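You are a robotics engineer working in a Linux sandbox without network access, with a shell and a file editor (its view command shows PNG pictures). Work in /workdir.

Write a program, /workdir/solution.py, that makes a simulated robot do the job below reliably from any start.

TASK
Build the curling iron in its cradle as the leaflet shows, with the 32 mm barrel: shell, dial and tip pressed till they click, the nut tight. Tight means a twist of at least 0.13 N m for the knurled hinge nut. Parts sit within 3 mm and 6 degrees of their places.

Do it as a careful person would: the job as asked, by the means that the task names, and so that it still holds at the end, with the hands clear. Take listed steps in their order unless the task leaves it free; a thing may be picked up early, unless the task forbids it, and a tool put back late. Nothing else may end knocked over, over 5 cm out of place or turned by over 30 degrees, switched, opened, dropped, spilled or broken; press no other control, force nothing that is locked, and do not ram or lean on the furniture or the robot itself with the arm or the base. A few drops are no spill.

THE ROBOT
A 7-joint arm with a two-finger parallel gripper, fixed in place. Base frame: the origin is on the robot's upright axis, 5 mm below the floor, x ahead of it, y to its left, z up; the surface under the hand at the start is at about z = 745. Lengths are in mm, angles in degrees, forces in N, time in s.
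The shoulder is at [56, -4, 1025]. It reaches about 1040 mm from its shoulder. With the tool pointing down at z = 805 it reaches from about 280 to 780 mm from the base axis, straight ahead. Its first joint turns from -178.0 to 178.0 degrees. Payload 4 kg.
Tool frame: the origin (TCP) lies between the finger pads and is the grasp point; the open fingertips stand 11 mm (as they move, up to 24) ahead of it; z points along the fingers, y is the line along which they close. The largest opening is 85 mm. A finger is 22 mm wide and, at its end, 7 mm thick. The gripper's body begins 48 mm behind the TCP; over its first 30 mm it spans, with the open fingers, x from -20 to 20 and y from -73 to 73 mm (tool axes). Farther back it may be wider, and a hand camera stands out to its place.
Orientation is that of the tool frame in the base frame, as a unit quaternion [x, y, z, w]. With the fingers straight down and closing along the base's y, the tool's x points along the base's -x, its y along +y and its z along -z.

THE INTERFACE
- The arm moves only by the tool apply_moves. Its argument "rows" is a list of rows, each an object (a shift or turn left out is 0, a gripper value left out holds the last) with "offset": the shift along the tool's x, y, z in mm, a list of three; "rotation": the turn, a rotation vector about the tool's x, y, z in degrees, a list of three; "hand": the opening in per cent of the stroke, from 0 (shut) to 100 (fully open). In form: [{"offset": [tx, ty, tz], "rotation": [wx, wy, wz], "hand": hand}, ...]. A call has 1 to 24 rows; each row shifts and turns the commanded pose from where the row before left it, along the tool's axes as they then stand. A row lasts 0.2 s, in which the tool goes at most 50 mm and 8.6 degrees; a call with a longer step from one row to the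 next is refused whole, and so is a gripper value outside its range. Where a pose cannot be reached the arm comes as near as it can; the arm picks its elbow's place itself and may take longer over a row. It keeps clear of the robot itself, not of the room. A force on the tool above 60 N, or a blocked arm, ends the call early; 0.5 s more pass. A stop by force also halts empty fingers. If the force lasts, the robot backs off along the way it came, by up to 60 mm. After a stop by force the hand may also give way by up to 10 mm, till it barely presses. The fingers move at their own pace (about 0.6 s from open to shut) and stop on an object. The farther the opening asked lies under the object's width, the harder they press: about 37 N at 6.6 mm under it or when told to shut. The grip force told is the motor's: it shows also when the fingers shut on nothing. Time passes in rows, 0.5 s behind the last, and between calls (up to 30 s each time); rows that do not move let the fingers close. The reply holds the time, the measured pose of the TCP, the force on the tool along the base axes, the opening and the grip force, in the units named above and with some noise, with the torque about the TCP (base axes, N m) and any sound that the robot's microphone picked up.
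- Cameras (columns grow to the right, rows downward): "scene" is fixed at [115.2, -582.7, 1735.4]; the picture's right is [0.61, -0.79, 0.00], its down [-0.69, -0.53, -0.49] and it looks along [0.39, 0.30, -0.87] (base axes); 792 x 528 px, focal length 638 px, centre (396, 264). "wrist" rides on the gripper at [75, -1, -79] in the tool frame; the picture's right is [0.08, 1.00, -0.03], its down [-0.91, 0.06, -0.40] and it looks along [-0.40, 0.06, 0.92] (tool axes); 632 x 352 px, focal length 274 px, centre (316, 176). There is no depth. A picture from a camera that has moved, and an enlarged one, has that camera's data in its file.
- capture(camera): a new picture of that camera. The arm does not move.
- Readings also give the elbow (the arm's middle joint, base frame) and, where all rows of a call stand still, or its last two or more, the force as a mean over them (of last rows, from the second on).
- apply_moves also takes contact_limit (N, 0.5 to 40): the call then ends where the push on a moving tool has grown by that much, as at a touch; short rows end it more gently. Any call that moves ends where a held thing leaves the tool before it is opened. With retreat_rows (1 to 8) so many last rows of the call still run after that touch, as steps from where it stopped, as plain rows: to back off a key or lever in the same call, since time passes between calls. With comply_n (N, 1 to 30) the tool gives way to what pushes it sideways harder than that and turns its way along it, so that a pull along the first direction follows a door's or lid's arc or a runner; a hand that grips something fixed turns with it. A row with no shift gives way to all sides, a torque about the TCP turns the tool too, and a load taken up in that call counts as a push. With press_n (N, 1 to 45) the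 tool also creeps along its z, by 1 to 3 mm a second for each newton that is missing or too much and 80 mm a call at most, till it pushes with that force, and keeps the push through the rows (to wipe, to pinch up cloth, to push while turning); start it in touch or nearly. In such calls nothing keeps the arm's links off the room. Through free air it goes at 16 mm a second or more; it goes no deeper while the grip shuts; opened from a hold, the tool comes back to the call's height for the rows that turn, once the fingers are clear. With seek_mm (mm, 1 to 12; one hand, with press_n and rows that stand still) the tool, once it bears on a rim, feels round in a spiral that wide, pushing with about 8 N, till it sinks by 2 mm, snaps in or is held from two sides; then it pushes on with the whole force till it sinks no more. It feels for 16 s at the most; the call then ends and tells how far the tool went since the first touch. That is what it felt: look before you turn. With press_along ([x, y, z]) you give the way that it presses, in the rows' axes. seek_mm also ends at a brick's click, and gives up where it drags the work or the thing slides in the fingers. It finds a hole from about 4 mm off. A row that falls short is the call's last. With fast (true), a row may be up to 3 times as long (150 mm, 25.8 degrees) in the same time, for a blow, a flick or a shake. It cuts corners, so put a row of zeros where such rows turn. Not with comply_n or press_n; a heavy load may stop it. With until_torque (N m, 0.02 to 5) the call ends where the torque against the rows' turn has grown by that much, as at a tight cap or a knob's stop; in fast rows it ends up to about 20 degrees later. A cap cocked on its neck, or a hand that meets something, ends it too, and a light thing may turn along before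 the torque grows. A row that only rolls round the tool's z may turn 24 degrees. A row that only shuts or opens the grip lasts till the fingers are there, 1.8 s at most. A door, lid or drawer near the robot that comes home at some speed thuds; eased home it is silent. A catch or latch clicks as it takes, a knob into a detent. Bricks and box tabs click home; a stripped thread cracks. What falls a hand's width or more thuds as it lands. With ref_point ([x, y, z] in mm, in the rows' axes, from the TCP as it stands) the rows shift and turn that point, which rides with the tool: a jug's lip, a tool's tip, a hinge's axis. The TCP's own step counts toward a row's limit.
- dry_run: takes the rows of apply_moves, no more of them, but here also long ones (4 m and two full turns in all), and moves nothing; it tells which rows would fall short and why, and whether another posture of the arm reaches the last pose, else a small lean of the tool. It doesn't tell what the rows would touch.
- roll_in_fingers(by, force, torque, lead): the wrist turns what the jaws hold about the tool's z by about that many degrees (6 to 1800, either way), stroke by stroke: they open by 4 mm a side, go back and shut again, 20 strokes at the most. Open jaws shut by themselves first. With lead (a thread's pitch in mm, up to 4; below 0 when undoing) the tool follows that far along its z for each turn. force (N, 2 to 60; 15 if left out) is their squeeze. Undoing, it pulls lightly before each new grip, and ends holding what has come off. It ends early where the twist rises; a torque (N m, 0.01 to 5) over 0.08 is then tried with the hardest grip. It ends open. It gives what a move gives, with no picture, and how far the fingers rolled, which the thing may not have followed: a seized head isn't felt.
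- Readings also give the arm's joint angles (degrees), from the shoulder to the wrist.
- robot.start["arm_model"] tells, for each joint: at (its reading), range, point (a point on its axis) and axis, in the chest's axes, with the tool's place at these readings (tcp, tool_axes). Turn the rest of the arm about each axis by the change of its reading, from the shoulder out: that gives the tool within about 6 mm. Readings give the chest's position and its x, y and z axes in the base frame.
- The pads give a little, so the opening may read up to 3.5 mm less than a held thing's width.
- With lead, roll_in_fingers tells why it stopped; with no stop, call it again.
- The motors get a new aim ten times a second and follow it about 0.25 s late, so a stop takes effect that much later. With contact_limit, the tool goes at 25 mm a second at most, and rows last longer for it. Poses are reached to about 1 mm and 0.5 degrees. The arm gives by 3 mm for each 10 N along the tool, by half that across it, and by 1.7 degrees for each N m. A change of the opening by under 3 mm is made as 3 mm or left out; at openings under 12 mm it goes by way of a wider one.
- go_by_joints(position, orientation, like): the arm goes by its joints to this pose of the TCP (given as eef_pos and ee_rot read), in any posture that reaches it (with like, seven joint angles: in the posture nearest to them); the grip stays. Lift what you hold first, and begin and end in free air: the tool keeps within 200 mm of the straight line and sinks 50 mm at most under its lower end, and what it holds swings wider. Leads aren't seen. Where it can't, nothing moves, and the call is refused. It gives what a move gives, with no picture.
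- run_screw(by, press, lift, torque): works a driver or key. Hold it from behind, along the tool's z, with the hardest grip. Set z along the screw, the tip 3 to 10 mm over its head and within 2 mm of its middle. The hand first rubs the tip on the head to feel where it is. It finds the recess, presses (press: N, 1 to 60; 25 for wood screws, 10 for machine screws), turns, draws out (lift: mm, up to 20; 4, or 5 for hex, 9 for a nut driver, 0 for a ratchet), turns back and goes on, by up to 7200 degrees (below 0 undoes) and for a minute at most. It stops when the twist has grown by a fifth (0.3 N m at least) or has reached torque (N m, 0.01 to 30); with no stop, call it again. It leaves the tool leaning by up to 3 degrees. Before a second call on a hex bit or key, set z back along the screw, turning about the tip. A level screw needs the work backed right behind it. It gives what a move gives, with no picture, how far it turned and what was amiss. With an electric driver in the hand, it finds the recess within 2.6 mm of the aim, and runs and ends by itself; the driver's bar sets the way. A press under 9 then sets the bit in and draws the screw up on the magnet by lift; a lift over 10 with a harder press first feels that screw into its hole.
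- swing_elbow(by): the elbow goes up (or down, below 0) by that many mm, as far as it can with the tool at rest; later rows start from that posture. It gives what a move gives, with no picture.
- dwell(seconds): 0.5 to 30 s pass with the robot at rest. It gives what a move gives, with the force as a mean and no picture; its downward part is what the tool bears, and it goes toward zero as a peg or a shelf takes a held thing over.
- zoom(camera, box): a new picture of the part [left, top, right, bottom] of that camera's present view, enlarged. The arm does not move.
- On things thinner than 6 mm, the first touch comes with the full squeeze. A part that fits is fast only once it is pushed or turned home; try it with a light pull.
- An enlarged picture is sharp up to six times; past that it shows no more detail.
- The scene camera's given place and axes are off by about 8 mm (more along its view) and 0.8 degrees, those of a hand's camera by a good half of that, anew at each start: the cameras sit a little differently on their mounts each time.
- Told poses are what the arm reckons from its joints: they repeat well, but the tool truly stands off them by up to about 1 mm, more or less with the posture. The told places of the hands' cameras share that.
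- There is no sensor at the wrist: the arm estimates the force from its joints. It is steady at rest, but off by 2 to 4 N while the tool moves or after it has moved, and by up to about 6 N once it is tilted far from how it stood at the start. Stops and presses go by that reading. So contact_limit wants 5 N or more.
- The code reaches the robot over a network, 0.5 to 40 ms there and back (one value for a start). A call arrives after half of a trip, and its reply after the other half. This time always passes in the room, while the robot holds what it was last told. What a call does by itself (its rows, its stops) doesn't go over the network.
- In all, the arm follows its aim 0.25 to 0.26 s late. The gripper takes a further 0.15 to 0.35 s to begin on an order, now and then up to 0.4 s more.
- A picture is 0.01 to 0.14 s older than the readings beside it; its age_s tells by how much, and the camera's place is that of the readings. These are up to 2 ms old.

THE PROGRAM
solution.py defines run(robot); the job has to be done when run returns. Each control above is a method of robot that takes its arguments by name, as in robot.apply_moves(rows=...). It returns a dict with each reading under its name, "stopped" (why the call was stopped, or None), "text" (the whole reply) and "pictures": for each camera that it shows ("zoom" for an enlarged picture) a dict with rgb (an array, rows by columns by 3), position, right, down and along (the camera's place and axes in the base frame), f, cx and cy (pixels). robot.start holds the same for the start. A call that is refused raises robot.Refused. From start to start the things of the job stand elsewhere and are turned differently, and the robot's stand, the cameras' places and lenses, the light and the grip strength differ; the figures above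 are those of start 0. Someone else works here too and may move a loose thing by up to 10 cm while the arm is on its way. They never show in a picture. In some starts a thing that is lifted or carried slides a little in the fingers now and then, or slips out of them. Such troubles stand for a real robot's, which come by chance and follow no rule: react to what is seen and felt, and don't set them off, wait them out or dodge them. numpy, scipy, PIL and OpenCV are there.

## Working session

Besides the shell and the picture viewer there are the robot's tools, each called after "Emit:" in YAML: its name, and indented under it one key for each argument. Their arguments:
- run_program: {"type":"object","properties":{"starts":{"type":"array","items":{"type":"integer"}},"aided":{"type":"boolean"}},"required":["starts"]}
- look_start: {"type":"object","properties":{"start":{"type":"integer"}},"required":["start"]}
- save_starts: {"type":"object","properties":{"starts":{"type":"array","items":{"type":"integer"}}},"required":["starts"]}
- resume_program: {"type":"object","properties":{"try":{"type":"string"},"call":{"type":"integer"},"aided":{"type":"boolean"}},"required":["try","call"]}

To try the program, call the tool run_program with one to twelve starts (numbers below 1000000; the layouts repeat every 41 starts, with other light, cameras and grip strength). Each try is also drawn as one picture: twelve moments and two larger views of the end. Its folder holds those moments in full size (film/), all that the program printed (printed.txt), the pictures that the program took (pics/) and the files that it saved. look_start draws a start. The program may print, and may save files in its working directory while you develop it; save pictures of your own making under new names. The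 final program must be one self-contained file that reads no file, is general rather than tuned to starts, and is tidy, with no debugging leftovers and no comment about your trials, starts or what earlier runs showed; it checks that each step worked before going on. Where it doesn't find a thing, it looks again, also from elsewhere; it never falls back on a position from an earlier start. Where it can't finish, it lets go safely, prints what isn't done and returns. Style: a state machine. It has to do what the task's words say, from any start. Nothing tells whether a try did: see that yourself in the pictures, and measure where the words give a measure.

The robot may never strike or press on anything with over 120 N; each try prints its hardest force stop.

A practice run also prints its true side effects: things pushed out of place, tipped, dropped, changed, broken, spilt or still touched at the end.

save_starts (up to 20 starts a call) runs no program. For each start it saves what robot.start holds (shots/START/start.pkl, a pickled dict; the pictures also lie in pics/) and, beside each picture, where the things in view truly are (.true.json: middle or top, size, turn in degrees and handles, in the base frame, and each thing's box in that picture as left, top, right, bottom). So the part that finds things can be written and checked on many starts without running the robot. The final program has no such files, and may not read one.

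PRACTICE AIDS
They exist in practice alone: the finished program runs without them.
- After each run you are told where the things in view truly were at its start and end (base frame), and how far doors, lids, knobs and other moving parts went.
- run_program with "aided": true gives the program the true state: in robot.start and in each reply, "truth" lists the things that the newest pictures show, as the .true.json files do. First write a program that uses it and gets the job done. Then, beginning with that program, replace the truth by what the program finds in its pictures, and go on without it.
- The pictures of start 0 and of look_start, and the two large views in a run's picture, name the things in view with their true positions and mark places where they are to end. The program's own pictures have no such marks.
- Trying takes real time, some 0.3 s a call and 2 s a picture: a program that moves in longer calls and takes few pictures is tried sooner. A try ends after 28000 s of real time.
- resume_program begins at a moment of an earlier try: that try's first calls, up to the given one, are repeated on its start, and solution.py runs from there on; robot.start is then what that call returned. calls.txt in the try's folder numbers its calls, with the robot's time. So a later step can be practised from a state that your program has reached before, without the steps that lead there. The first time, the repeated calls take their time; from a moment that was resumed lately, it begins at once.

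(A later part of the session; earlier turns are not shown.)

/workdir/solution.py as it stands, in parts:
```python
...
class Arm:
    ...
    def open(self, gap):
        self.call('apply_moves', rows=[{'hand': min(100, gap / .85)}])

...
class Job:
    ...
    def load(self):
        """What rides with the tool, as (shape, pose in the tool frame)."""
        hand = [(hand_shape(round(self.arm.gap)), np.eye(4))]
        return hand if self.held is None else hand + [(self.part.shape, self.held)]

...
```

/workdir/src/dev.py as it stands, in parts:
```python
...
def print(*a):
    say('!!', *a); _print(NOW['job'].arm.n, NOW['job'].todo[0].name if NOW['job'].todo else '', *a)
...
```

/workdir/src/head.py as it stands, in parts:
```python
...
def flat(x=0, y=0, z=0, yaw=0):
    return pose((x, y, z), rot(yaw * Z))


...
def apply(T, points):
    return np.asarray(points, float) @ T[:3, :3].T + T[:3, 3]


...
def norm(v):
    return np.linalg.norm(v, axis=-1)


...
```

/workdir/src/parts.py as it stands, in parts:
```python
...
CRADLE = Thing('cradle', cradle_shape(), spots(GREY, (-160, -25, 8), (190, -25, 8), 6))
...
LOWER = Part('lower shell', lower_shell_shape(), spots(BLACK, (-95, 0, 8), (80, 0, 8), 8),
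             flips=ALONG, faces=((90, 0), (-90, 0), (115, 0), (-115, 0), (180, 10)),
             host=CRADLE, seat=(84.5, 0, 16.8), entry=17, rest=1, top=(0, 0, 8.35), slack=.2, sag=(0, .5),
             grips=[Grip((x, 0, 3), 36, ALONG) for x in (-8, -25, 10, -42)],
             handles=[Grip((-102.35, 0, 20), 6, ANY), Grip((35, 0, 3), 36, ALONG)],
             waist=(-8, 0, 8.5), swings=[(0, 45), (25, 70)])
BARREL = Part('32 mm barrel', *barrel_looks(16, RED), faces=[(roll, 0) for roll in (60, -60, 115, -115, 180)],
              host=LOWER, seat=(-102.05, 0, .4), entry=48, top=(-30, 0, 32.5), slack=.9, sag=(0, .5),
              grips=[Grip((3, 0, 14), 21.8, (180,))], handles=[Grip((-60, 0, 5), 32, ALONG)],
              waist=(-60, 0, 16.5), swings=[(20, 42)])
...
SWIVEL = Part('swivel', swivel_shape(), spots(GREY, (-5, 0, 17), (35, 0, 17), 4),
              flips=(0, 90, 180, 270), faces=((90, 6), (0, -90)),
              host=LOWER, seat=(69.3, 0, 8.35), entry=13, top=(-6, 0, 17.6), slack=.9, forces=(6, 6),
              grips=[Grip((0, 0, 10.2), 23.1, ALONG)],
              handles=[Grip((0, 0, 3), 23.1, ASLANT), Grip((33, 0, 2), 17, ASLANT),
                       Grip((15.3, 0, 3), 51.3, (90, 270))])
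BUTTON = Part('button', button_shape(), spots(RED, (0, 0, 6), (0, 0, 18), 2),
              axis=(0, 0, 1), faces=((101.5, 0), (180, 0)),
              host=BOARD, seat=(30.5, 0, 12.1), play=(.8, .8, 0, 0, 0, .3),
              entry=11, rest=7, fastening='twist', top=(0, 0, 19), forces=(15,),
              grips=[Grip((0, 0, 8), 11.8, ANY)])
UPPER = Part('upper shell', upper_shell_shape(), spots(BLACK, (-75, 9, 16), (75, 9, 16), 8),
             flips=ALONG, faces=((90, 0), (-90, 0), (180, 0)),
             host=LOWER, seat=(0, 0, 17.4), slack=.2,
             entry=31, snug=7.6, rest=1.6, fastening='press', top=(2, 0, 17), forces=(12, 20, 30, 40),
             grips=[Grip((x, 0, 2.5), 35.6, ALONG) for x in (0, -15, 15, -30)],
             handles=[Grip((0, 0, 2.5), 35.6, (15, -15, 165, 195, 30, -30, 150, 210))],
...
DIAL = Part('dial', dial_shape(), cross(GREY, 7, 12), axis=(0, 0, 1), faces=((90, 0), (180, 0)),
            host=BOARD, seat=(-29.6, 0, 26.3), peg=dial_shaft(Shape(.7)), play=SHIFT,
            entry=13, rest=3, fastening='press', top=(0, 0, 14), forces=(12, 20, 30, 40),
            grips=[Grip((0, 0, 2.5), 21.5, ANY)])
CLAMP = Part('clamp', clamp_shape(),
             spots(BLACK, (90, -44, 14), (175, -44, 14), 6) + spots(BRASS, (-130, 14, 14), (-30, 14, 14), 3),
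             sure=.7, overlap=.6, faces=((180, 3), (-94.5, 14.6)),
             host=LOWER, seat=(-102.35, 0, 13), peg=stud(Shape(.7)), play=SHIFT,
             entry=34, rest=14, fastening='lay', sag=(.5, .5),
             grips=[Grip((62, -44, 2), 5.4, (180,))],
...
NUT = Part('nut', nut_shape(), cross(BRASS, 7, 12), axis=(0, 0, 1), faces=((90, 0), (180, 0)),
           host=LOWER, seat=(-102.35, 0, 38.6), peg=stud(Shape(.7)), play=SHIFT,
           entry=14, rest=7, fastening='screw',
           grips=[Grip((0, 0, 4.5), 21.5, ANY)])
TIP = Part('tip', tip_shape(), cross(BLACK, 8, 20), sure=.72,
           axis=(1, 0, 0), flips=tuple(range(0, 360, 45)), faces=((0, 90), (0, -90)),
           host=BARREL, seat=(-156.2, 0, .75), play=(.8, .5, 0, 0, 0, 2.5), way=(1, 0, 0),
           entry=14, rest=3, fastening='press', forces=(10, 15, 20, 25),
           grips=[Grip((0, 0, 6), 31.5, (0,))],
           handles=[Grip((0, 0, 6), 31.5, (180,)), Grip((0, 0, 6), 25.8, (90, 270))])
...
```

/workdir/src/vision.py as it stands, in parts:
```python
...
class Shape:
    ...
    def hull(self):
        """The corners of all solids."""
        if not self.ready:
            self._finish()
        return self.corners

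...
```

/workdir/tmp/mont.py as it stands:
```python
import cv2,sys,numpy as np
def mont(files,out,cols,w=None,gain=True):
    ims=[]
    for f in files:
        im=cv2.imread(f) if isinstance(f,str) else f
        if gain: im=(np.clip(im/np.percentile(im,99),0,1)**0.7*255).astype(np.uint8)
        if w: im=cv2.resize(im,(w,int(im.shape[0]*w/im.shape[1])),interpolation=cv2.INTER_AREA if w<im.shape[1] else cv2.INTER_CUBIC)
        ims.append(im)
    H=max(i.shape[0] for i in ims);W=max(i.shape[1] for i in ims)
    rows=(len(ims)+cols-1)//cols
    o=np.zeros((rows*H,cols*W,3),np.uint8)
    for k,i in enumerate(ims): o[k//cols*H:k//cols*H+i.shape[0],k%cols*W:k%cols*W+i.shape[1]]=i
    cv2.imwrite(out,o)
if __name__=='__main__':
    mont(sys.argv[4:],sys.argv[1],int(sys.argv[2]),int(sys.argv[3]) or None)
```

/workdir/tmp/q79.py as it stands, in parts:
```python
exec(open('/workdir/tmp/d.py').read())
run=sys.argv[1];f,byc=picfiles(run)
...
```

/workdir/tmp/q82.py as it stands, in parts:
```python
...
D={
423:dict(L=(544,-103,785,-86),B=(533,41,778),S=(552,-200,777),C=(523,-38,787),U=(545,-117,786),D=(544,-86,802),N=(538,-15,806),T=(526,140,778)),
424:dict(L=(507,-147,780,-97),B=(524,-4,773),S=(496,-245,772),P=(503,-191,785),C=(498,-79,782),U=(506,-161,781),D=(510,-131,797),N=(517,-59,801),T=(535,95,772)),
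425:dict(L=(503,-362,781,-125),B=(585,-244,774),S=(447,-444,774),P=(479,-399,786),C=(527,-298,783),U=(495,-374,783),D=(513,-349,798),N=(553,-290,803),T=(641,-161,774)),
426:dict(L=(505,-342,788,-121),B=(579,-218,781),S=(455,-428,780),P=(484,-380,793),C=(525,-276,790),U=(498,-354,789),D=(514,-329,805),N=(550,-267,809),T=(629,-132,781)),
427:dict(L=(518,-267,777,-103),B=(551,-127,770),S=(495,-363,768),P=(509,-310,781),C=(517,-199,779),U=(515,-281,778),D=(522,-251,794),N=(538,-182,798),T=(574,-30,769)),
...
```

```bash
cd /workdir && cat tmp/d.py | head -60; ls runs/100_start423/pics | tail -24; cat runs/100_start423/pics/$(ls runs/100_start423/pics | grep json | tail -1)
```

```text
import sys,os,json,glob; sys.path.insert(0,'/workdir/tmp')
for f in os.environ.get('SRC','head vision models find parts arm plan job').split():
    if os.path.exists(f'/workdir/src/{f}.py'): exec(open(f'/workdir/src/{f}.py').read())
import pickle,time
from mont import mont
np.set_printoptions(precision=2,suppress=True,linewidth=170)
SH=dict(lower=lower_shell_shape(),barrel=barrel_shape(),board=board_shape(),swivel=swivel_shape(),button=button_shape(),upper=upper_shell_shape(),dial=dial_shape(),clamp=clamp_shape(),nut=nut_shape(),tip=tip_shape(),cradle=cradle_shape())
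def wrap(a): return (a+180)%360-180
def xyy(T): return np.r_[T[:3,3],Rotation.from_matrix(T[:3,:3]).as_euler('ZYX',degrees=True)]
def bright(rgb):
    im=np.ascontiguousarray(rgb[...,::-1]); return (np.clip(im/np.percentile(im,99.5),0,1)**0.7*255).astype(np.uint8)
import re
def rundir(n):
    a=str(n).split('_');return glob.glob('/workdir/runs/%03d_'%int(a[0])+('start'+a[1] if len(a)>1 else '*'))[0]
@lru_cache(None)
def picfiles(run):
    d=rundir(run);f=sorted(glob.glob(d+'/pics/*.png'),key=lambda s:int(os.path.basename(s).split('_')[0]))
    f=[x[:-4] for x in f if not os.path.basename(x).startswith('000')]
    calls=[int(l.split()[0]) for l in open(d+'/calls.txt') if l.split()[-1] in('zoom','capture')]
    if os.path.exists(d+'/snaps.pkl'):
        n0=pickle.load(open(d+'/snaps.pkl','rb'))[0]['n'];calls=[c for c in calls if c>n0];f=f[-len(calls):]
    return f,dict(zip(calls,f))
def picture(run,m):
    f,byc=picfiles(run);b=f[m['k']-1] if 'k' in m else byc[m['n']]
    p=json.load(open(b+'.json'));p['rgb']=cv2.imread(b+'.png')[...,::-1];return p
def load_shot(run,m,fix=None):
    s=Shot(picture(run,m),m['fix'] if fix is None else fix,[(hand_shape(round(m['gap'])),m['T'])]);s.meta=m;return s
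def load_log(run): return pickle.load(open(rundir(run)+'/log.pkl','rb'))
def overlay(shot,items,k=1):
    im=cv2.resize(bright(shot.rgb),None,fx=k,fy=k,interpolation=cv2.INTER_CUBIC)
    for shape,T in items:
        e=Edges(shot,shape,T,1,3000)
        if not e.n: continue
        o,w,mm=e.nearest(0,.4)
        for (u,v),oo,ww,good in zip(e.uv,o,w,mm):
            cv2.circle(im,(int(((u+.5)*k-.5)*16),int(((v+.5)*k-.5)*16)),16,(0,255,0) if good else (255,0,255),-1,cv2.LINE_AA,4)
    return im
def label(im,t):
    cv2.putText(im,t,(4,14),0,.5,(0,0,0),3);cv2.putText(im,t,(4,14),0,.5,(0,255,255),1);return im

NAMES={'lower handle shell':('lower',flat(14,0)),'medium barrel':('barrel',flat(yaw=180)@flat(57)),'thin barrel':('thin',flat(yaw=180)@flat(57)),'thick barrel':('thick',flat(yaw=180)@flat(57)),'control board':('board',flat()),'cord swivel':('swivel',flat(-15.5)),'power button':('button',flat()),'iron clamp':('clamp',flat(-23,16.5)),'upper handle shell':('upper',flat()),'heat dial':('dial',flat()),'knurled hinge nut':('nut',flat()),'cool tip':('tip',flat()),'leaflet':('leaflet',flat())}
SH.update(thin=barrel_shape(12.5),thick=barrel_shape(19),leaflet=leaflet_shape())
def survey(s,fix=np.eye(4)):
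    P=pickle.load(open(f'/workdir/data/survey{s}.pkl','rb'));tr={}
    for p in P:
        for t in p['truth'] or []: tr[t['name']]=t
    z=np.median([t['foot_top_z'][0] for n,t in tr.items() if n in NAMES])
    T={NAMES[n][0]:flat(*t['centre'][:2],z,t['yaw'])@NAMES[n][1] for n,t in tr.items() if n in NAMES}
    shots=[Shot(p,fix,[(hand_shape(round(p['gap'])),p['T'])]) for p in P]
    return shots,T,z,tr
TH=dict(lower=LOWER,barrel=BARREL,thin=THIN_BARREL,thick=THICK_BARREL,board=BOARD,swivel=SWIVEL,button=BUTTON,clamp=CLAMP,upper=UPPER,dial=DIAL,nut=NUT,tip=TIP,leaflet=LEAFLET,cradle=CRADLE)
SH.update({t.name:t.shape for t in TH.values()});BY={t.name:t for t in TH.values()};SH.update({'peg '+t.name:t.peg for t in STEPS if t.peg})

def offline(run,state,part,k=0):
    S=[s for s in pickle.load(open(rundir(run)+'/snaps.pkl','rb')) if s['state']==state and part in (s['todo']+['end'])[0]][k]
    class R: pass
    r=R();r.start=dict(S['start']);r.start['pictures']={'wrist':dict(S['start']['pictures']['wrist'],rgb=np.zeros((352,632,3),np.uint8))}
    job=Job(r);by=dict(BY,robot=COLUMN);a=job.arm;a.aim=a.pose=S['aim'];a.camera_fix=S['fix']
    vars(job).update(S['job']);job.todo=[by[n] for n in S['todo']];job.grasp=S['grasp'] and Grasp(*S['grasp'])
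    job.bench.at={by[n]:T for n,T in S['at'].items()};job.bench.table=S['table'];job.bench.outline=S.get("outline")
789_zoom.json
789_zoom.png
790_zoom.json
790_zoom.png
791_zoom.json
791_zoom.png
795_wrist.json
795_wrist.png
796_zoom.json
796_zoom.png
799_zoom.json
799_zoom.png
803_wrist.json
803_wrist.png
804_zoom.json
804_zoom.png
807_zoom.json
807_zoom.png
821_wrist.json
821_wrist.png
822_zoom.json
822_zoom.png
826_zoom.json
826_zoom.png
{"position": [628.9, -249.9, 955.6], "right": [0.0165, -0.9989, 0.0432], "down": [-0.8672, 0.0073, 0.4979], "along": [-0.4977, -0.0457, -0.8662], "f": 1616.2, "cx": 826.1, "cy": 300.4, "age_s": 0.082}
```

Emit:
save_starts:
  starts: [423,424,425,426,427,428,429,430,431,432,433,434]

```text
shots/423: start.pkl, pics/000_scene.true.json, pics/000_wrist.true.json
shots/424: start.pkl, pics/000_scene.true.json, pics/000_wrist.true.json
shots/425: start.pkl, pics/000_scene.true.json, pics/000_wrist.true.json
shots/426: start.pkl, pics/000_scene.true.json, pics/000_wrist.true.json
shots/427: start.pkl, pics/000_scene.true.json, pics/000_wrist.true.json
shots/428: start.pkl, pics/000_scene.true.json, pics/000_wrist.true.json
shots/429: start.pkl, pics/000_scene.true.json, pics/000_wrist.true.json
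shots/430: start.pkl, pics/000_scene.true.json, pics/000_wrist.true.json
shots/431: start.pkl, pics/000_scene.true.json, pics/000_wrist.true.json
shots/432: start.pkl, pics/000_scene.true.json, pics/000_wrist.true.json
shots/433: start.pkl, pics/000_scene.true.json, pics/000_wrist.true.json
shots/434: start.pkl, pics/000_scene.true.json, pics/000_wrist.true.json
```

```bash
cd /workdir && python3 -c "
import json
t=json.load(open('shots/423/pics/000_scene.true.json'))
print(type(t)); 
for x in (t if isinstance(t,list) else [t])[:14]: print(str(x)[:420])
"; cmp solution.py tmp/final_100.py && echo same
```

```text
<class 'dict'>
{'time_s': 0.0, 'things': [{'name': 'lower handle shell', 'centre': [633.0, -328.0, 768.0], 'size': [198.0, 36.0, 49.0], 'yaw': 108.0, 'tilt': 0, 'foot_top_z': [743.0, 792.0], 'box': [369, 124, 400, 189]}, {'name': 'medium barrel', 'centre': [481.0, 297.0, 760.0], 'size': [33.0, 38.0, 197.0], 'yaw': 92.0, 'tilt': 90, 'foot_top_z': [743.0, 777.0], 'box': [237, 329, 311, 415]}, {'name': 'control board', 'centre': [493.
same
```

```bash
cd /workdir && cat > tmp/q83.py <<'E'
exec(open('/workdir/tmp/d.py').read())
src=open('/workdir/tmp/q82.py').read(); exec(src[src.index('D={'):src.index('R={}')])
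P=dict(L=LOWER,B=BARREL,S=SWIVEL,P=BUTTON,C=CLAMP,U=UPPER,D=DIAL,N=NUT,T=TIP)
def seat(p): return np.zeros(3) if p is CRADLE else seat(p.host)+p.seat
nom={k:seat(p)+(p.shape.hull.min(0)+p.shape.hull.max(0))/2 for k,p in P.items()}
for s,d in D.items():
    ks=[k for k in 'LSUDNP' if k in d]
    def T(v): return flat(*v[:3],v[3])
    def res(v): return np.r_[np.ravel([apply(T(v),nom[k])-d[k][:3] for k in ks])/.4,(v[3]-d['L'][3])/.3]
    v=least_squares(res,[*d['L'][:3],d['L'][3]]).x
    print(s,'%.1f'%v[3],' '.join('%s %.1f'%(k,norm(apply(T(v),nom[k])-d[k][:3])) for k in d))
E
python3 tmp/q83.py; python3 -c "
import json
print([x['name'] for x in json.load(open('shots/423/pics/000_scene.true.json'))['things']])"; cat runs/100_start425/printed.txt; cat tmp/q79.py
```

```text
423 -85.8 L 0.6 B 1.1 S 1.0 C 1.2 U 0.7 D 0.8 N 0.6 T 1.5
424 -96.6 L 0.6 B 0.7 S 0.5 P 0.6 C 1.6 U 0.2 D 0.7 N 0.7 T 0.8
425 -124.6 L 0.8 B 0.3 S 0.5 P 1.0 C 1.4 U 0.5 D 0.7 N 0.9 T 1.2
426 -120.6 L 0.8 B 0.8 S 0.8 P 1.0 C 2.2 U 0.6 D 0.5 N 0.8 T 1.3
427 -103.2 L 0.7 B 1.0 S 1.3 P 1.2 C 1.6 U 0.3 D 0.7 N 1.1 T 0.7
428 -125.8 L 0.7 B 0.7 S 0.6 P 1.1 C 1.5 U 0.6 T 2.0
429 -128.2 L 0.7 B 1.2 S 0.9 P 0.5 C 1.2 U 0.3 D 0.5 N 0.5
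430 -121.8 L 0.8 B 0.9 S 0.6 P 0.6 C 1.5 U 0.4 D 0.3 N 0.7
431 -126.2 L 0.7 B 1.1 S 0.5 C 1.3 U 0.8 D 0.7 N 0.9 T 1.1
432 -130.2 L 0.3 B 1.0 S 0.7 P 0.4 C 2.0 U 0.8 D 0.5
433 -122.0 L 0.8 B 0.8 S 0.3 P 1.1 C 1.9 U 0.5 D 0.4 N 0.9 T 0.9
434 -136.4 L 0.7 B 1.4 S 0.9 C 1.8 U 0.2 D 0.5 N 0.6 T 1.1
['lower handle shell', 'medium barrel', 'control board', 'cord swivel', 'power button', 'iron clamp', 'upper handle shell', 'heat dial', 'knurled hinge nut', 'cool tip', 'leaflet', 'thin barrel', 'thick barrel']
approach: the upper shell is no longer where it was
carry: stopped in row 8: the held thing left the tool; the commanded pose is now the measured one
The curling iron is built.
exec(open('/workdir/tmp/d.py').read())
run=sys.argv[1];f,byc=picfiles(run)
cs=[int(c) for c in sys.argv[2].split(',')] if ',' in sys.argv[2] else [c for c in byc if int(sys.argv[2])<=c<=int(sys.argv[3])]
W=int(os.environ.get('W',420))
ims=[label(bright(cv2.imread(byc[c]+'.png')[...,::-1]),'%d'%c) for c in cs[:16]]
mont([cv2.resize(i,(W,int(W*i.shape[0]/i.shape[1]))) for i in ims],'/workdir/tmp/a.png',1700//W,gain=False)
```

Emit:
run_program:
  starts: [435,436,437,438,439,440,441,442,443,444,445,446]

```text
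start 435: the program ran to its end; ended at 1040 s after 713 calls; force stops 0; side effects: none; picture: runs/102_start435/film.png
truly, at the start (base frame, mm): lower handle shell middle [364.0, -721.0, 758.0], turned -23.0 degrees; medium barrel middle [658.0, -112.0, 750.0], turned 57.0 degrees; control board middle [145.0, -421.0, 752.0], turned 65.0 degrees; cord swivel middle [522.0, -2.0, 742.0], turned -84.0 degrees; power button middle [102.0, -574.0, 743.0], turned 30.0 degrees; iron clamp middle [344.0, -217.0, 747.0], turned -102.0 degrees; upper handle shell middle [233.0, -611.0, 742.0], turned -122.0 degrees; heat dial middle [93.0, -725.0, 741.0], turned -52.0 degrees; knurled hinge nut middle [620.0, 55.0, 741.0], turned 73.0 degrees; cool tip middle [649.0, 100.0, 749.0], turned -176.0 degrees; leaflet middle [626.0, -493.0, 866.0], turned -136.0 degrees
truly, at the end (base frame, mm): lower handle shell middle [435.0, -415.0, 775.0], turned -132.0 degrees; medium barrel middle [532.0, -309.0, 768.0], turned -152.0 degrees; cord swivel middle [368.0, -487.0, 767.0], turned -132.0 degrees; power button middle [406.0, -448.0, 780.0], turned 88.0 degrees; iron clamp middle [467.0, -354.0, 777.0], turned -133.0 degrees; upper handle shell middle [425.0, -425.0, 776.0], turned -133.0 degrees; heat dial middle [446.0, -403.0, 792.0], turned -133.0 degrees; knurled hinge nut middle [494.0, -350.0, 797.0], turned 123.0 degrees; leaflet middle [626.0, -493.0, 866.0], turned -136.0 degrees
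The curling iron is built.

start 436: the program ran to its end; ended at 1002 s after 698 calls; force stops 0; side effects: none; picture: runs/102_start436/film.png
truly, at the start (base frame, mm): lower handle shell middle [317.0, -695.0, 761.0], turned 132.0 degrees; medium barrel middle [586.0, -102.0, 753.0], turned 46.0 degrees; control board middle [26.0, -462.0, 754.0], turned -110.0 degrees; cord swivel middle [165.0, -231.0, 745.0], turned -139.0 degrees; power button middle [356.0, -84.0, 746.0], turned -136.0 degrees; iron clamp middle [282.0, -267.0, 750.0], turned -142.0 degrees; upper handle shell middle [29.0, -698.0, 745.0], turned 10.0 degrees; heat dial middle [384.0, -106.0, 743.0], turned 54.0 degrees; knurled hinge nut middle [145.0, -453.0, 743.0], turned -160.0 degrees; cool tip middle [442.0, -9.0, 752.0], turned -178.0 degrees; leaflet middle [600.0, -547.0, 869.0], turned -143.0 degrees; thin barrel middle [511.0, -67.0, 751.0], turned 38.0 degrees
truly, at the end (base frame, mm): lower handle shell middle [336.0, -405.0, 778.0], turned -136.0 degrees; medium barrel middle [439.0, -305.0, 771.0], turned 137.0 degrees; cord swivel middle [265.0, -474.0, 770.0], turned -136.0 degrees; power button middle [305.0, -436.0, 783.0], turned -92.0 degrees; iron clamp middle [372.0, -346.0, 780.0], turned -136.0 degrees; upper handle shell middle [326.0, -415.0, 779.0], turned -136.0 degrees; heat dial middle [348.0, -394.0, 795.0], turned -136.0 degrees; knurled hinge nut middle [399.0, -343.0, 799.0], turned -115.0 degrees; cool tip middle [511.0, -235.0, 771.0], turned 156.0 degrees
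The curling iron is built.

start 437: the program ran to its end; ended at 982 s after 707 calls; force stops 0; side effects: none; picture: runs/102_start437/film.png
truly, at the start (base frame, mm): lower handle shell middle [391.0, -513.0, 765.0], turned 39.0 degrees; medium barrel middle [621.0, -16.0, 757.0], turned 60.0 degrees; control board middle [93.0, -508.0, 758.0], turned -151.0 degrees; cord swivel middle [165.0, -358.0, 749.0], turned -7.0 degrees; power button middle [444.0, -59.0, 750.0], turned -167.0 degrees; iron clamp middle [283.0, -187.0, 754.0], turned -101.0 degrees; upper handle shell middle [261.0, -573.0, 749.0], turned -123.0 degrees; heat dial middle [296.0, -673.0, 747.0], turned -35.0 degrees; knurled hinge nut middle [545.0, 202.0, 747.0], turned 109.0 degrees; cool tip middle [513.0, 115.0, 756.0], turned 162.0 degrees
truly, at the end (base frame, mm): lower handle shell middle [421.0, -345.0, 782.0], turned -124.0 degrees; medium barrel middle [501.0, -226.0, 775.0], turned 154.0 degrees; cord swivel middle [366.0, -428.0, 774.0], turned -124.0 degrees; power button middle [397.0, -382.0, 787.0], turned -111.0 degrees; iron clamp middle [444.0, -281.0, 784.0], turned -124.0 degrees; upper handle shell middle [413.0, -357.0, 783.0], turned -124.0 degrees; heat dial middle [430.0, -332.0, 799.0], turned -123.0 degrees; knurled hinge nut middle [470.0, -273.0, 803.0], turned 176.0 degrees; cool tip middle [557.0, -144.0, 775.0], turned -50.0 degrees; leaflet middle [662.0, -443.0, 873.0], turned -127.0 degrees
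The curling iron is built.

start 438: the program ran to its end; ended at 1010 s after 685 calls; force stops 0; side effects: none; picture: runs/102_start438/film.png
truly, at the start (base frame, mm): lower handle shell middle [601.0, -553.0, 758.0], turned -139.0 degrees; medium barrel middle [697.0, 151.0, 750.0], turned 92.0 degrees; control board middle [425.0, -391.0, 752.0], turned -20.0 degrees; cord swivel middle [435.0, -508.0, 743.0], turned -117.0 degrees; power button middle [590.0, -19.0, 743.0], turned 159.0 degrees; iron clamp middle [465.0, -155.0, 747.0], turned 111.0 degrees; upper handle shell middle [367.0, -511.0, 742.0], turned -87.0 degrees; heat dial middle [495.0, 47.0, 741.0], turned -6.0 degrees; knurled hinge nut middle [663.0, -445.0, 741.0], turned -64.0 degrees; cool tip middle [565.0, 144.0, 749.0], turned -167.0 degrees; thin barrel middle [630.0, 153.0, 749.0], turned 86.0 degrees; thick barrel middle [784.0, 133.0, 753.0], turned 99.0 degrees
truly, at the end (base frame, mm): lower handle shell middle [645.0, -277.0, 775.0], turned -103.0 degrees; medium barrel middle [677.0, -137.0, 768.0], turned 174.0 degrees; cord swivel middle [623.0, -374.0, 767.0], turned -103.0 degrees; power button middle [636.0, -320.0, 780.0], turned -124.0 degrees; iron clamp middle [644.0, -209.0, 777.0], turned -103.0 degrees; upper handle shell middle [642.0, -291.0, 776.0], turned -103.0 degrees; heat dial middle [649.0, -261.0, 792.0], turned -102.0 degrees; knurled hinge nut middle [665.0, -191.0, 797.0], turned 13.0 degrees; cool tip middle [699.0, -40.0, 768.0], turned -167.0 degrees
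The curling iron is built.

start 439: the program ran to its end; ended at 1065 s after 739 calls; force stops 0; side effects: none; picture: runs/102_start439/film.png
truly, at the start (base frame, mm): lower handle shell middle [168.0, -808.0, 768.0], turned 127.0 degrees; medium barrel middle [700.0, -170.0, 760.0], turned 50.0 degrees; control board middle [526.0, -541.0, 761.0], turned 35.0 degrees; cord swivel middle [13.0, -722.0, 752.0], turned -178.0 degrees; power button middle [83.0, -571.0, 753.0], turned -47.0 degrees; iron clamp middle [373.0, -338.0, 757.0], turned 83.0 degrees; upper handle shell middle [205.0, -528.0, 752.0], turned -71.0 degrees; heat dial middle [765.0, 3.0, 750.0], turned -102.0 degrees; knurled hinge nut middle [537.0, -241.0, 750.0], turned -67.0 degrees; cool tip middle [624.0, -42.0, 759.0], turned 134.0 degrees; thin barrel middle [645.0, -142.0, 758.0], turned 49.0 degrees; thick barrel middle [740.0, -303.0, 763.0], turned 52.0 degrees
truly, at the end (base frame, mm): lower handle shell middle [434.0, -485.0, 785.0], turned -137.0 degrees; medium barrel middle [539.0, -387.0, 778.0], turned -148.0 degrees; cord swivel middle [361.0, -553.0, 777.0], turned -136.0 degrees; power button middle [402.0, -515.0, 790.0], turned -3.0 degrees; iron clamp middle [471.0, -427.0, 787.0], turned -137.0 degrees; upper handle shell middle [423.0, -494.0, 786.0], turned -137.0 degrees; heat dial middle [446.0, -474.0, 802.0], turned -137.0 degrees; knurled hinge nut middle [498.0, -425.0, 806.0], turned -22.0 degrees; cool tip middle [612.0, -318.0, 777.0], turned 71.0 degrees
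The curling iron is built.

start 440: the program ran to its end; ended at 1041 s after 723 calls; force stops 0; side effects: none; picture: runs/102_start440/film.png
truly, at the start (base frame, mm): lower handle shell middle [367.0, -751.0, 758.0], turned -94.0 degrees; medium barrel middle [659.0, -58.0, 750.0], turned 53.0 degrees; control board middle [186.0, -574.0, 751.0], turned -114.0 degrees; cord swivel middle [126.0, -446.0, 742.0], turned -39.0 degrees; power button middle [454.0, -30.0, 743.0], turned 85.0 degrees; iron clamp middle [262.0, -306.0, 747.0], turned 65.0 degrees; upper handle shell middle [254.0, -597.0, 742.0], turned -118.0 degrees; heat dial middle [510.0, -154.0, 740.0], turned -60.0 degrees; knurled hinge nut middle [420.0, -549.0, 740.0], turned -117.0 degrees; cool tip middle [510.0, 87.0, 749.0], turned 132.0 degrees; leaflet middle [672.0, -417.0, 866.0], turned -120.0 degrees
truly, at the end (base frame, mm): lower handle shell middle [407.0, -394.0, 775.0], turned -130.0 degrees; medium barrel middle [499.0, -283.0, 768.0], turned 148.0 degrees; cord swivel middle [344.0, -470.0, 767.0], turned -130.0 degrees; power button middle [379.0, -429.0, 780.0], turned 134.0 degrees; iron clamp middle [437.0, -332.0, 777.0], turned -130.0 degrees; upper handle shell middle [398.0, -405.0, 776.0], turned -130.0 degrees; heat dial middle [417.0, -383.0, 792.0], turned -130.0 degrees; knurled hinge nut middle [463.0, -326.0, 796.0], turned 115.0 degrees; cool tip middle [563.0, -206.0, 768.0], turned 134.0 degrees
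The curling iron is built.

start 441: the program ran to its end; ended at 1055 s after 747 calls; force stops 0; side effects: none; picture: runs/102_start441/film.png
truly, at the start (base frame, mm): lower handle shell middle [479.0, -535.0, 771.0], turned 83.0 degrees; medium barrel middle [502.0, 179.0, 763.0], turned 89.0 degrees; control board middle [637.0, -193.0, 765.0], turned 86.0 degrees; cord swivel middle [713.0, -480.0, 755.0], turned -30.0 degrees; power button middle [680.0, -50.0, 756.0], turned -54.0 degrees; iron clamp middle [389.0, -207.0, 760.0], turned 101.0 degrees; upper handle shell middle [326.0, -411.0, 755.0], turned 162.0 degrees; heat dial middle [292.0, -468.0, 754.0], turned 51.0 degrees; knurled hinge nut middle [573.0, -184.0, 754.0], turned 147.0 degrees; cool tip middle [381.0, 177.0, 762.0], turned 165.0 degrees; leaflet middle [805.0, -235.0, 879.0], turned -96.0 degrees
truly, at the end (base frame, mm): lower handle shell middle [512.0, -218.0, 788.0], turned -95.0 degrees; medium barrel middle [524.0, -75.0, 781.0], turned -179.0 degrees; cord swivel middle [504.0, -317.0, 780.0], turned -95.0 degrees; power button middle [509.0, -261.0, 793.0], turned -120.0 degrees; iron clamp middle [501.0, -150.0, 790.0], turned -95.0 degrees; upper handle shell middle [511.0, -232.0, 789.0], turned -95.0 degrees; heat dial middle [514.0, -201.0, 805.0], turned -95.0 degrees; knurled hinge nut middle [520.0, -130.0, 809.0], turned -127.0 degrees; cool tip middle [532.0, 26.0, 781.0], turned 56.0 degrees
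carry: stopped in row 6: the held thing left the tool; the commanded pose is now the measured one
approach: the clamp is no longer where it was
The curling iron is built.

start 442: the program ran to its end; ended at 986 s after 737 calls; force stops 0; side effects: none; picture: runs/102_start442/film.png
truly, at the start (base frame, mm): lower handle shell middle [522.0, -416.0, 758.0], turned -157.0 degrees; medium barrel middle [575.0, 182.0, 750.0], turned 74.0 degrees; control board middle [354.0, -61.0, 751.0], turned 72.0 degrees; cord swivel middle [327.0, -340.0, 742.0], turned -146.0 degrees; power button middle [357.0, -450.0, 743.0], turned 47.0 degrees; iron clamp middle [404.0, -122.0, 747.0], turned -96.0 degrees; upper handle shell middle [349.0, -499.0, 742.0], turned 163.0 degrees; heat dial middle [444.0, 100.0, 741.0], turned -173.0 degrees; knurled hinge nut middle [472.0, -68.0, 741.0], turned -166.0 degrees; cool tip middle [466.0, 312.0, 749.0], turned -170.0 degrees
truly, at the end (base frame, mm): lower handle shell middle [556.0, -189.0, 775.0], turned -101.0 degrees; medium barrel middle [583.0, -47.0, 768.0], turned -179.0 degrees; cord swivel middle [537.0, -286.0, 767.0], turned -101.0 degrees; power button middle [549.0, -231.0, 780.0], turned 126.0 degrees; iron clamp middle [552.0, -120.0, 777.0], turned -101.0 degrees; upper handle shell middle [553.0, -202.0, 776.0], turned -101.0 degrees; heat dial middle [559.0, -172.0, 792.0], turned -101.0 degrees; knurled hinge nut middle [572.0, -102.0, 796.0], turned -84.0 degrees; cool tip middle [602.0, 51.0, 768.0], turned 17.0 degrees
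The curling iron is built.

start 443: the program ran to its end; ended at 1108 s after 753 calls; force stops 0; side effects: none; picture: runs/102_start443/film.png
truly, at the start (base frame, mm): lower handle shell middle [128.0, -842.0, 770.0], turned 9.0 degrees; medium barrel middle [551.0, -300.0, 762.0], turned 39.0 degrees; control board middle [-10.0, -558.0, 763.0], turned 13.0 degrees; cord swivel middle [122.0, -372.0, 754.0], turned 49.0 degrees; power button middle [33.0, -696.0, 755.0], turned 78.0 degrees; iron clamp middle [184.0, -398.0, 759.0], turned -130.0 degrees; upper handle shell middle [71.0, -785.0, 754.0], turned -170.0 degrees; heat dial middle [309.0, -411.0, 752.0], turned -8.0 degrees; knurled hinge nut middle [317.0, -256.0, 752.0], turned -9.0 degrees; cool tip middle [511.0, -159.0, 761.0], turned 154.0 degrees
truly, at the end (base frame, mm): lower handle shell middle [246.0, -574.0, 787.0], turned -144.0 degrees; medium barrel middle [363.0, -490.0, 780.0], turned 138.0 degrees; cord swivel middle [166.0, -632.0, 779.0], turned -142.0 degrees; power button middle [211.0, -600.0, 792.0], turned 117.0 degrees; iron clamp middle [290.0, -521.0, 789.0], turned -145.0 degrees; upper handle shell middle [235.0, -582.0, 788.0], turned -145.0 degrees; heat dial middle [260.0, -565.0, 804.0], turned -145.0 degrees; knurled hinge nut middle [318.0, -522.0, 808.0], turned 27.0 degrees; cool tip middle [444.0, -431.0, 780.0], turned -105.0 degrees
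The curling iron is built.

start 444: the program ran to its end; ended at 1071 s after 731 calls; force stops 0; side effects: none; picture: runs/102_start444/film.png
truly, at the start (base frame, mm): lower handle shell middle [730.0, -551.0, 768.0], turned -170.0 degrees; medium barrel middle [508.0, 182.0, 760.0], turned 81.0 degrees; control board middle [320.0, -536.0, 761.0], turned 78.0 degrees; cord swivel middle [277.0, -460.0, 752.0], turned 126.0 degrees; power button middle [327.0, 110.0, 753.0], turned -16.0 degrees; iron clamp middle [352.0, -137.0, 757.0], turned 76.0 degrees; upper handle shell middle [508.0, -513.0, 752.0], turned -63.0 degrees; heat dial middle [414.0, -422.0, 750.0], turned -156.0 degrees; knurled hinge nut middle [457.0, 360.0, 750.0], turned -37.0 degrees; cool tip middle [320.0, 305.0, 759.0], turned -136.0 degrees; leaflet middle [718.0, -265.0, 876.0], turned -92.0 degrees
truly, at the end (base frame, mm): lower handle shell middle [520.0, -215.0, 785.0], turned -93.0 degrees; medium barrel middle [528.0, -71.0, 778.0], turned -172.0 degrees; cord swivel middle [516.0, -314.0, 777.0], turned -92.0 degrees; power button middle [519.0, -259.0, 790.0], turned 72.0 degrees; iron clamp middle [507.0, -148.0, 787.0], turned -93.0 degrees; upper handle shell middle [520.0, -229.0, 786.0], turned -93.0 degrees; cool tip middle [532.0, 29.0, 777.0], turned 21.0 degrees; leaflet middle [718.0, -265.0, 876.0], turned -92.0 degrees
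approach: the lower shell is no longer where it was
The curling iron is built.

start 445: the program ran to its end; ended at 973 s after 673 calls; force stops 0; side effects: none; picture: runs/102_start445/film.png
truly, at the start (base frame, mm): lower handle shell middle [457.0, -657.0, 761.0], turned 137.0 degrees; medium barrel middle [522.0, 110.0, 753.0], turned 65.0 degrees; control board middle [543.0, -336.0, 754.0], turned 88.0 degrees; cord swivel middle [211.0, -523.0, 745.0], turned 40.0 degrees; power button middle [434.0, 292.0, 746.0], turned 121.0 degrees; iron clamp middle [288.0, -243.0, 749.0], turned -98.0 degrees; upper handle shell middle [303.0, -626.0, 745.0], turned -128.0 degrees; heat dial middle [314.0, 34.0, 743.0], turned 164.0 degrees; knurled hinge nut middle [531.0, -428.0, 743.0], turned 117.0 degrees; cool tip middle [501.0, 278.0, 752.0], turned -158.0 degrees; leaflet middle [729.0, -290.0, 869.0], turned -100.0 degrees; thick barrel middle [616.0, 144.0, 755.0], turned 56.0 degrees; thin barrel middle [426.0, 161.0, 751.0], turned 38.0 degrees
truly, at the end (base frame, mm): lower handle shell middle [467.0, -273.0, 778.0], turned -104.0 degrees; medium barrel middle [501.0, -133.0, 770.0], turned -112.0 degrees; cord swivel middle [444.0, -370.0, 770.0], turned -104.0 degrees; power button middle [458.0, -315.0, 782.0], turned -162.0 degrees; iron clamp middle [466.0, -205.0, 780.0], turned -104.0 degrees; upper handle shell middle [464.0, -287.0, 779.0], turned -104.0 degrees; heat dial middle [472.0, -257.0, 794.0], turned -104.0 degrees; knurled hinge nut middle [488.0, -187.0, 799.0], turned -164.0 degrees; cool tip middle [524.0, -36.0, 770.0], turned 168.0 degrees; leaflet middle [729.0, -290.0, 869.0], turned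 -100.0 degrees
The curling iron is built.

start 446: the program ran to its end; ended at 1051 s after 724 calls; force stops 0; side effects: none; picture: runs/102_start446/film.png
truly, at the start (base frame, mm): lower handle shell middle [352.0, -708.0, 762.0], turned 10.0 degrees; medium barrel middle [621.0, -70.0, 754.0], turned 43.0 degrees; control board middle [186.0, -422.0, 755.0], turned -52.0 degrees; cord swivel middle [101.0, -531.0, 746.0], turned 135.0 degrees; power button middle [82.0, -456.0, 747.0], turned -115.0 degrees; iron clamp middle [366.0, -204.0, 751.0], turned 66.0 degrees; upper handle shell middle [178.0, -613.0, 746.0], turned -13.0 degrees; heat dial middle [681.0, 157.0, 744.0], turned -34.0 degrees; knurled hinge nut middle [515.0, -143.0, 744.0], turned 92.0 degrees; cool tip middle [525.0, 96.0, 753.0], turned 153.0 degrees
truly, at the end (base frame, mm): lower handle shell middle [415.0, -384.0, 779.0], turned -131.0 degrees; medium barrel middle [510.0, -276.0, 772.0], turned -136.0 degrees; cord swivel middle [350.0, -459.0, 771.0], turned -131.0 degrees; iron clamp middle [446.0, -323.0, 781.0], turned -132.0 degrees; upper handle shell middle [406.0, -395.0, 780.0], turned -131.0 degrees; heat dial middle [426.0, -373.0, 796.0], turned -131.0 degrees; knurled hinge nut middle [473.0, -318.0, 800.0], turned 7.0 degrees; cool tip middle [576.0, -200.0, 771.0], turned 70.0 degrees
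approach: the button is no longer where it was
The curling iron is built.
```

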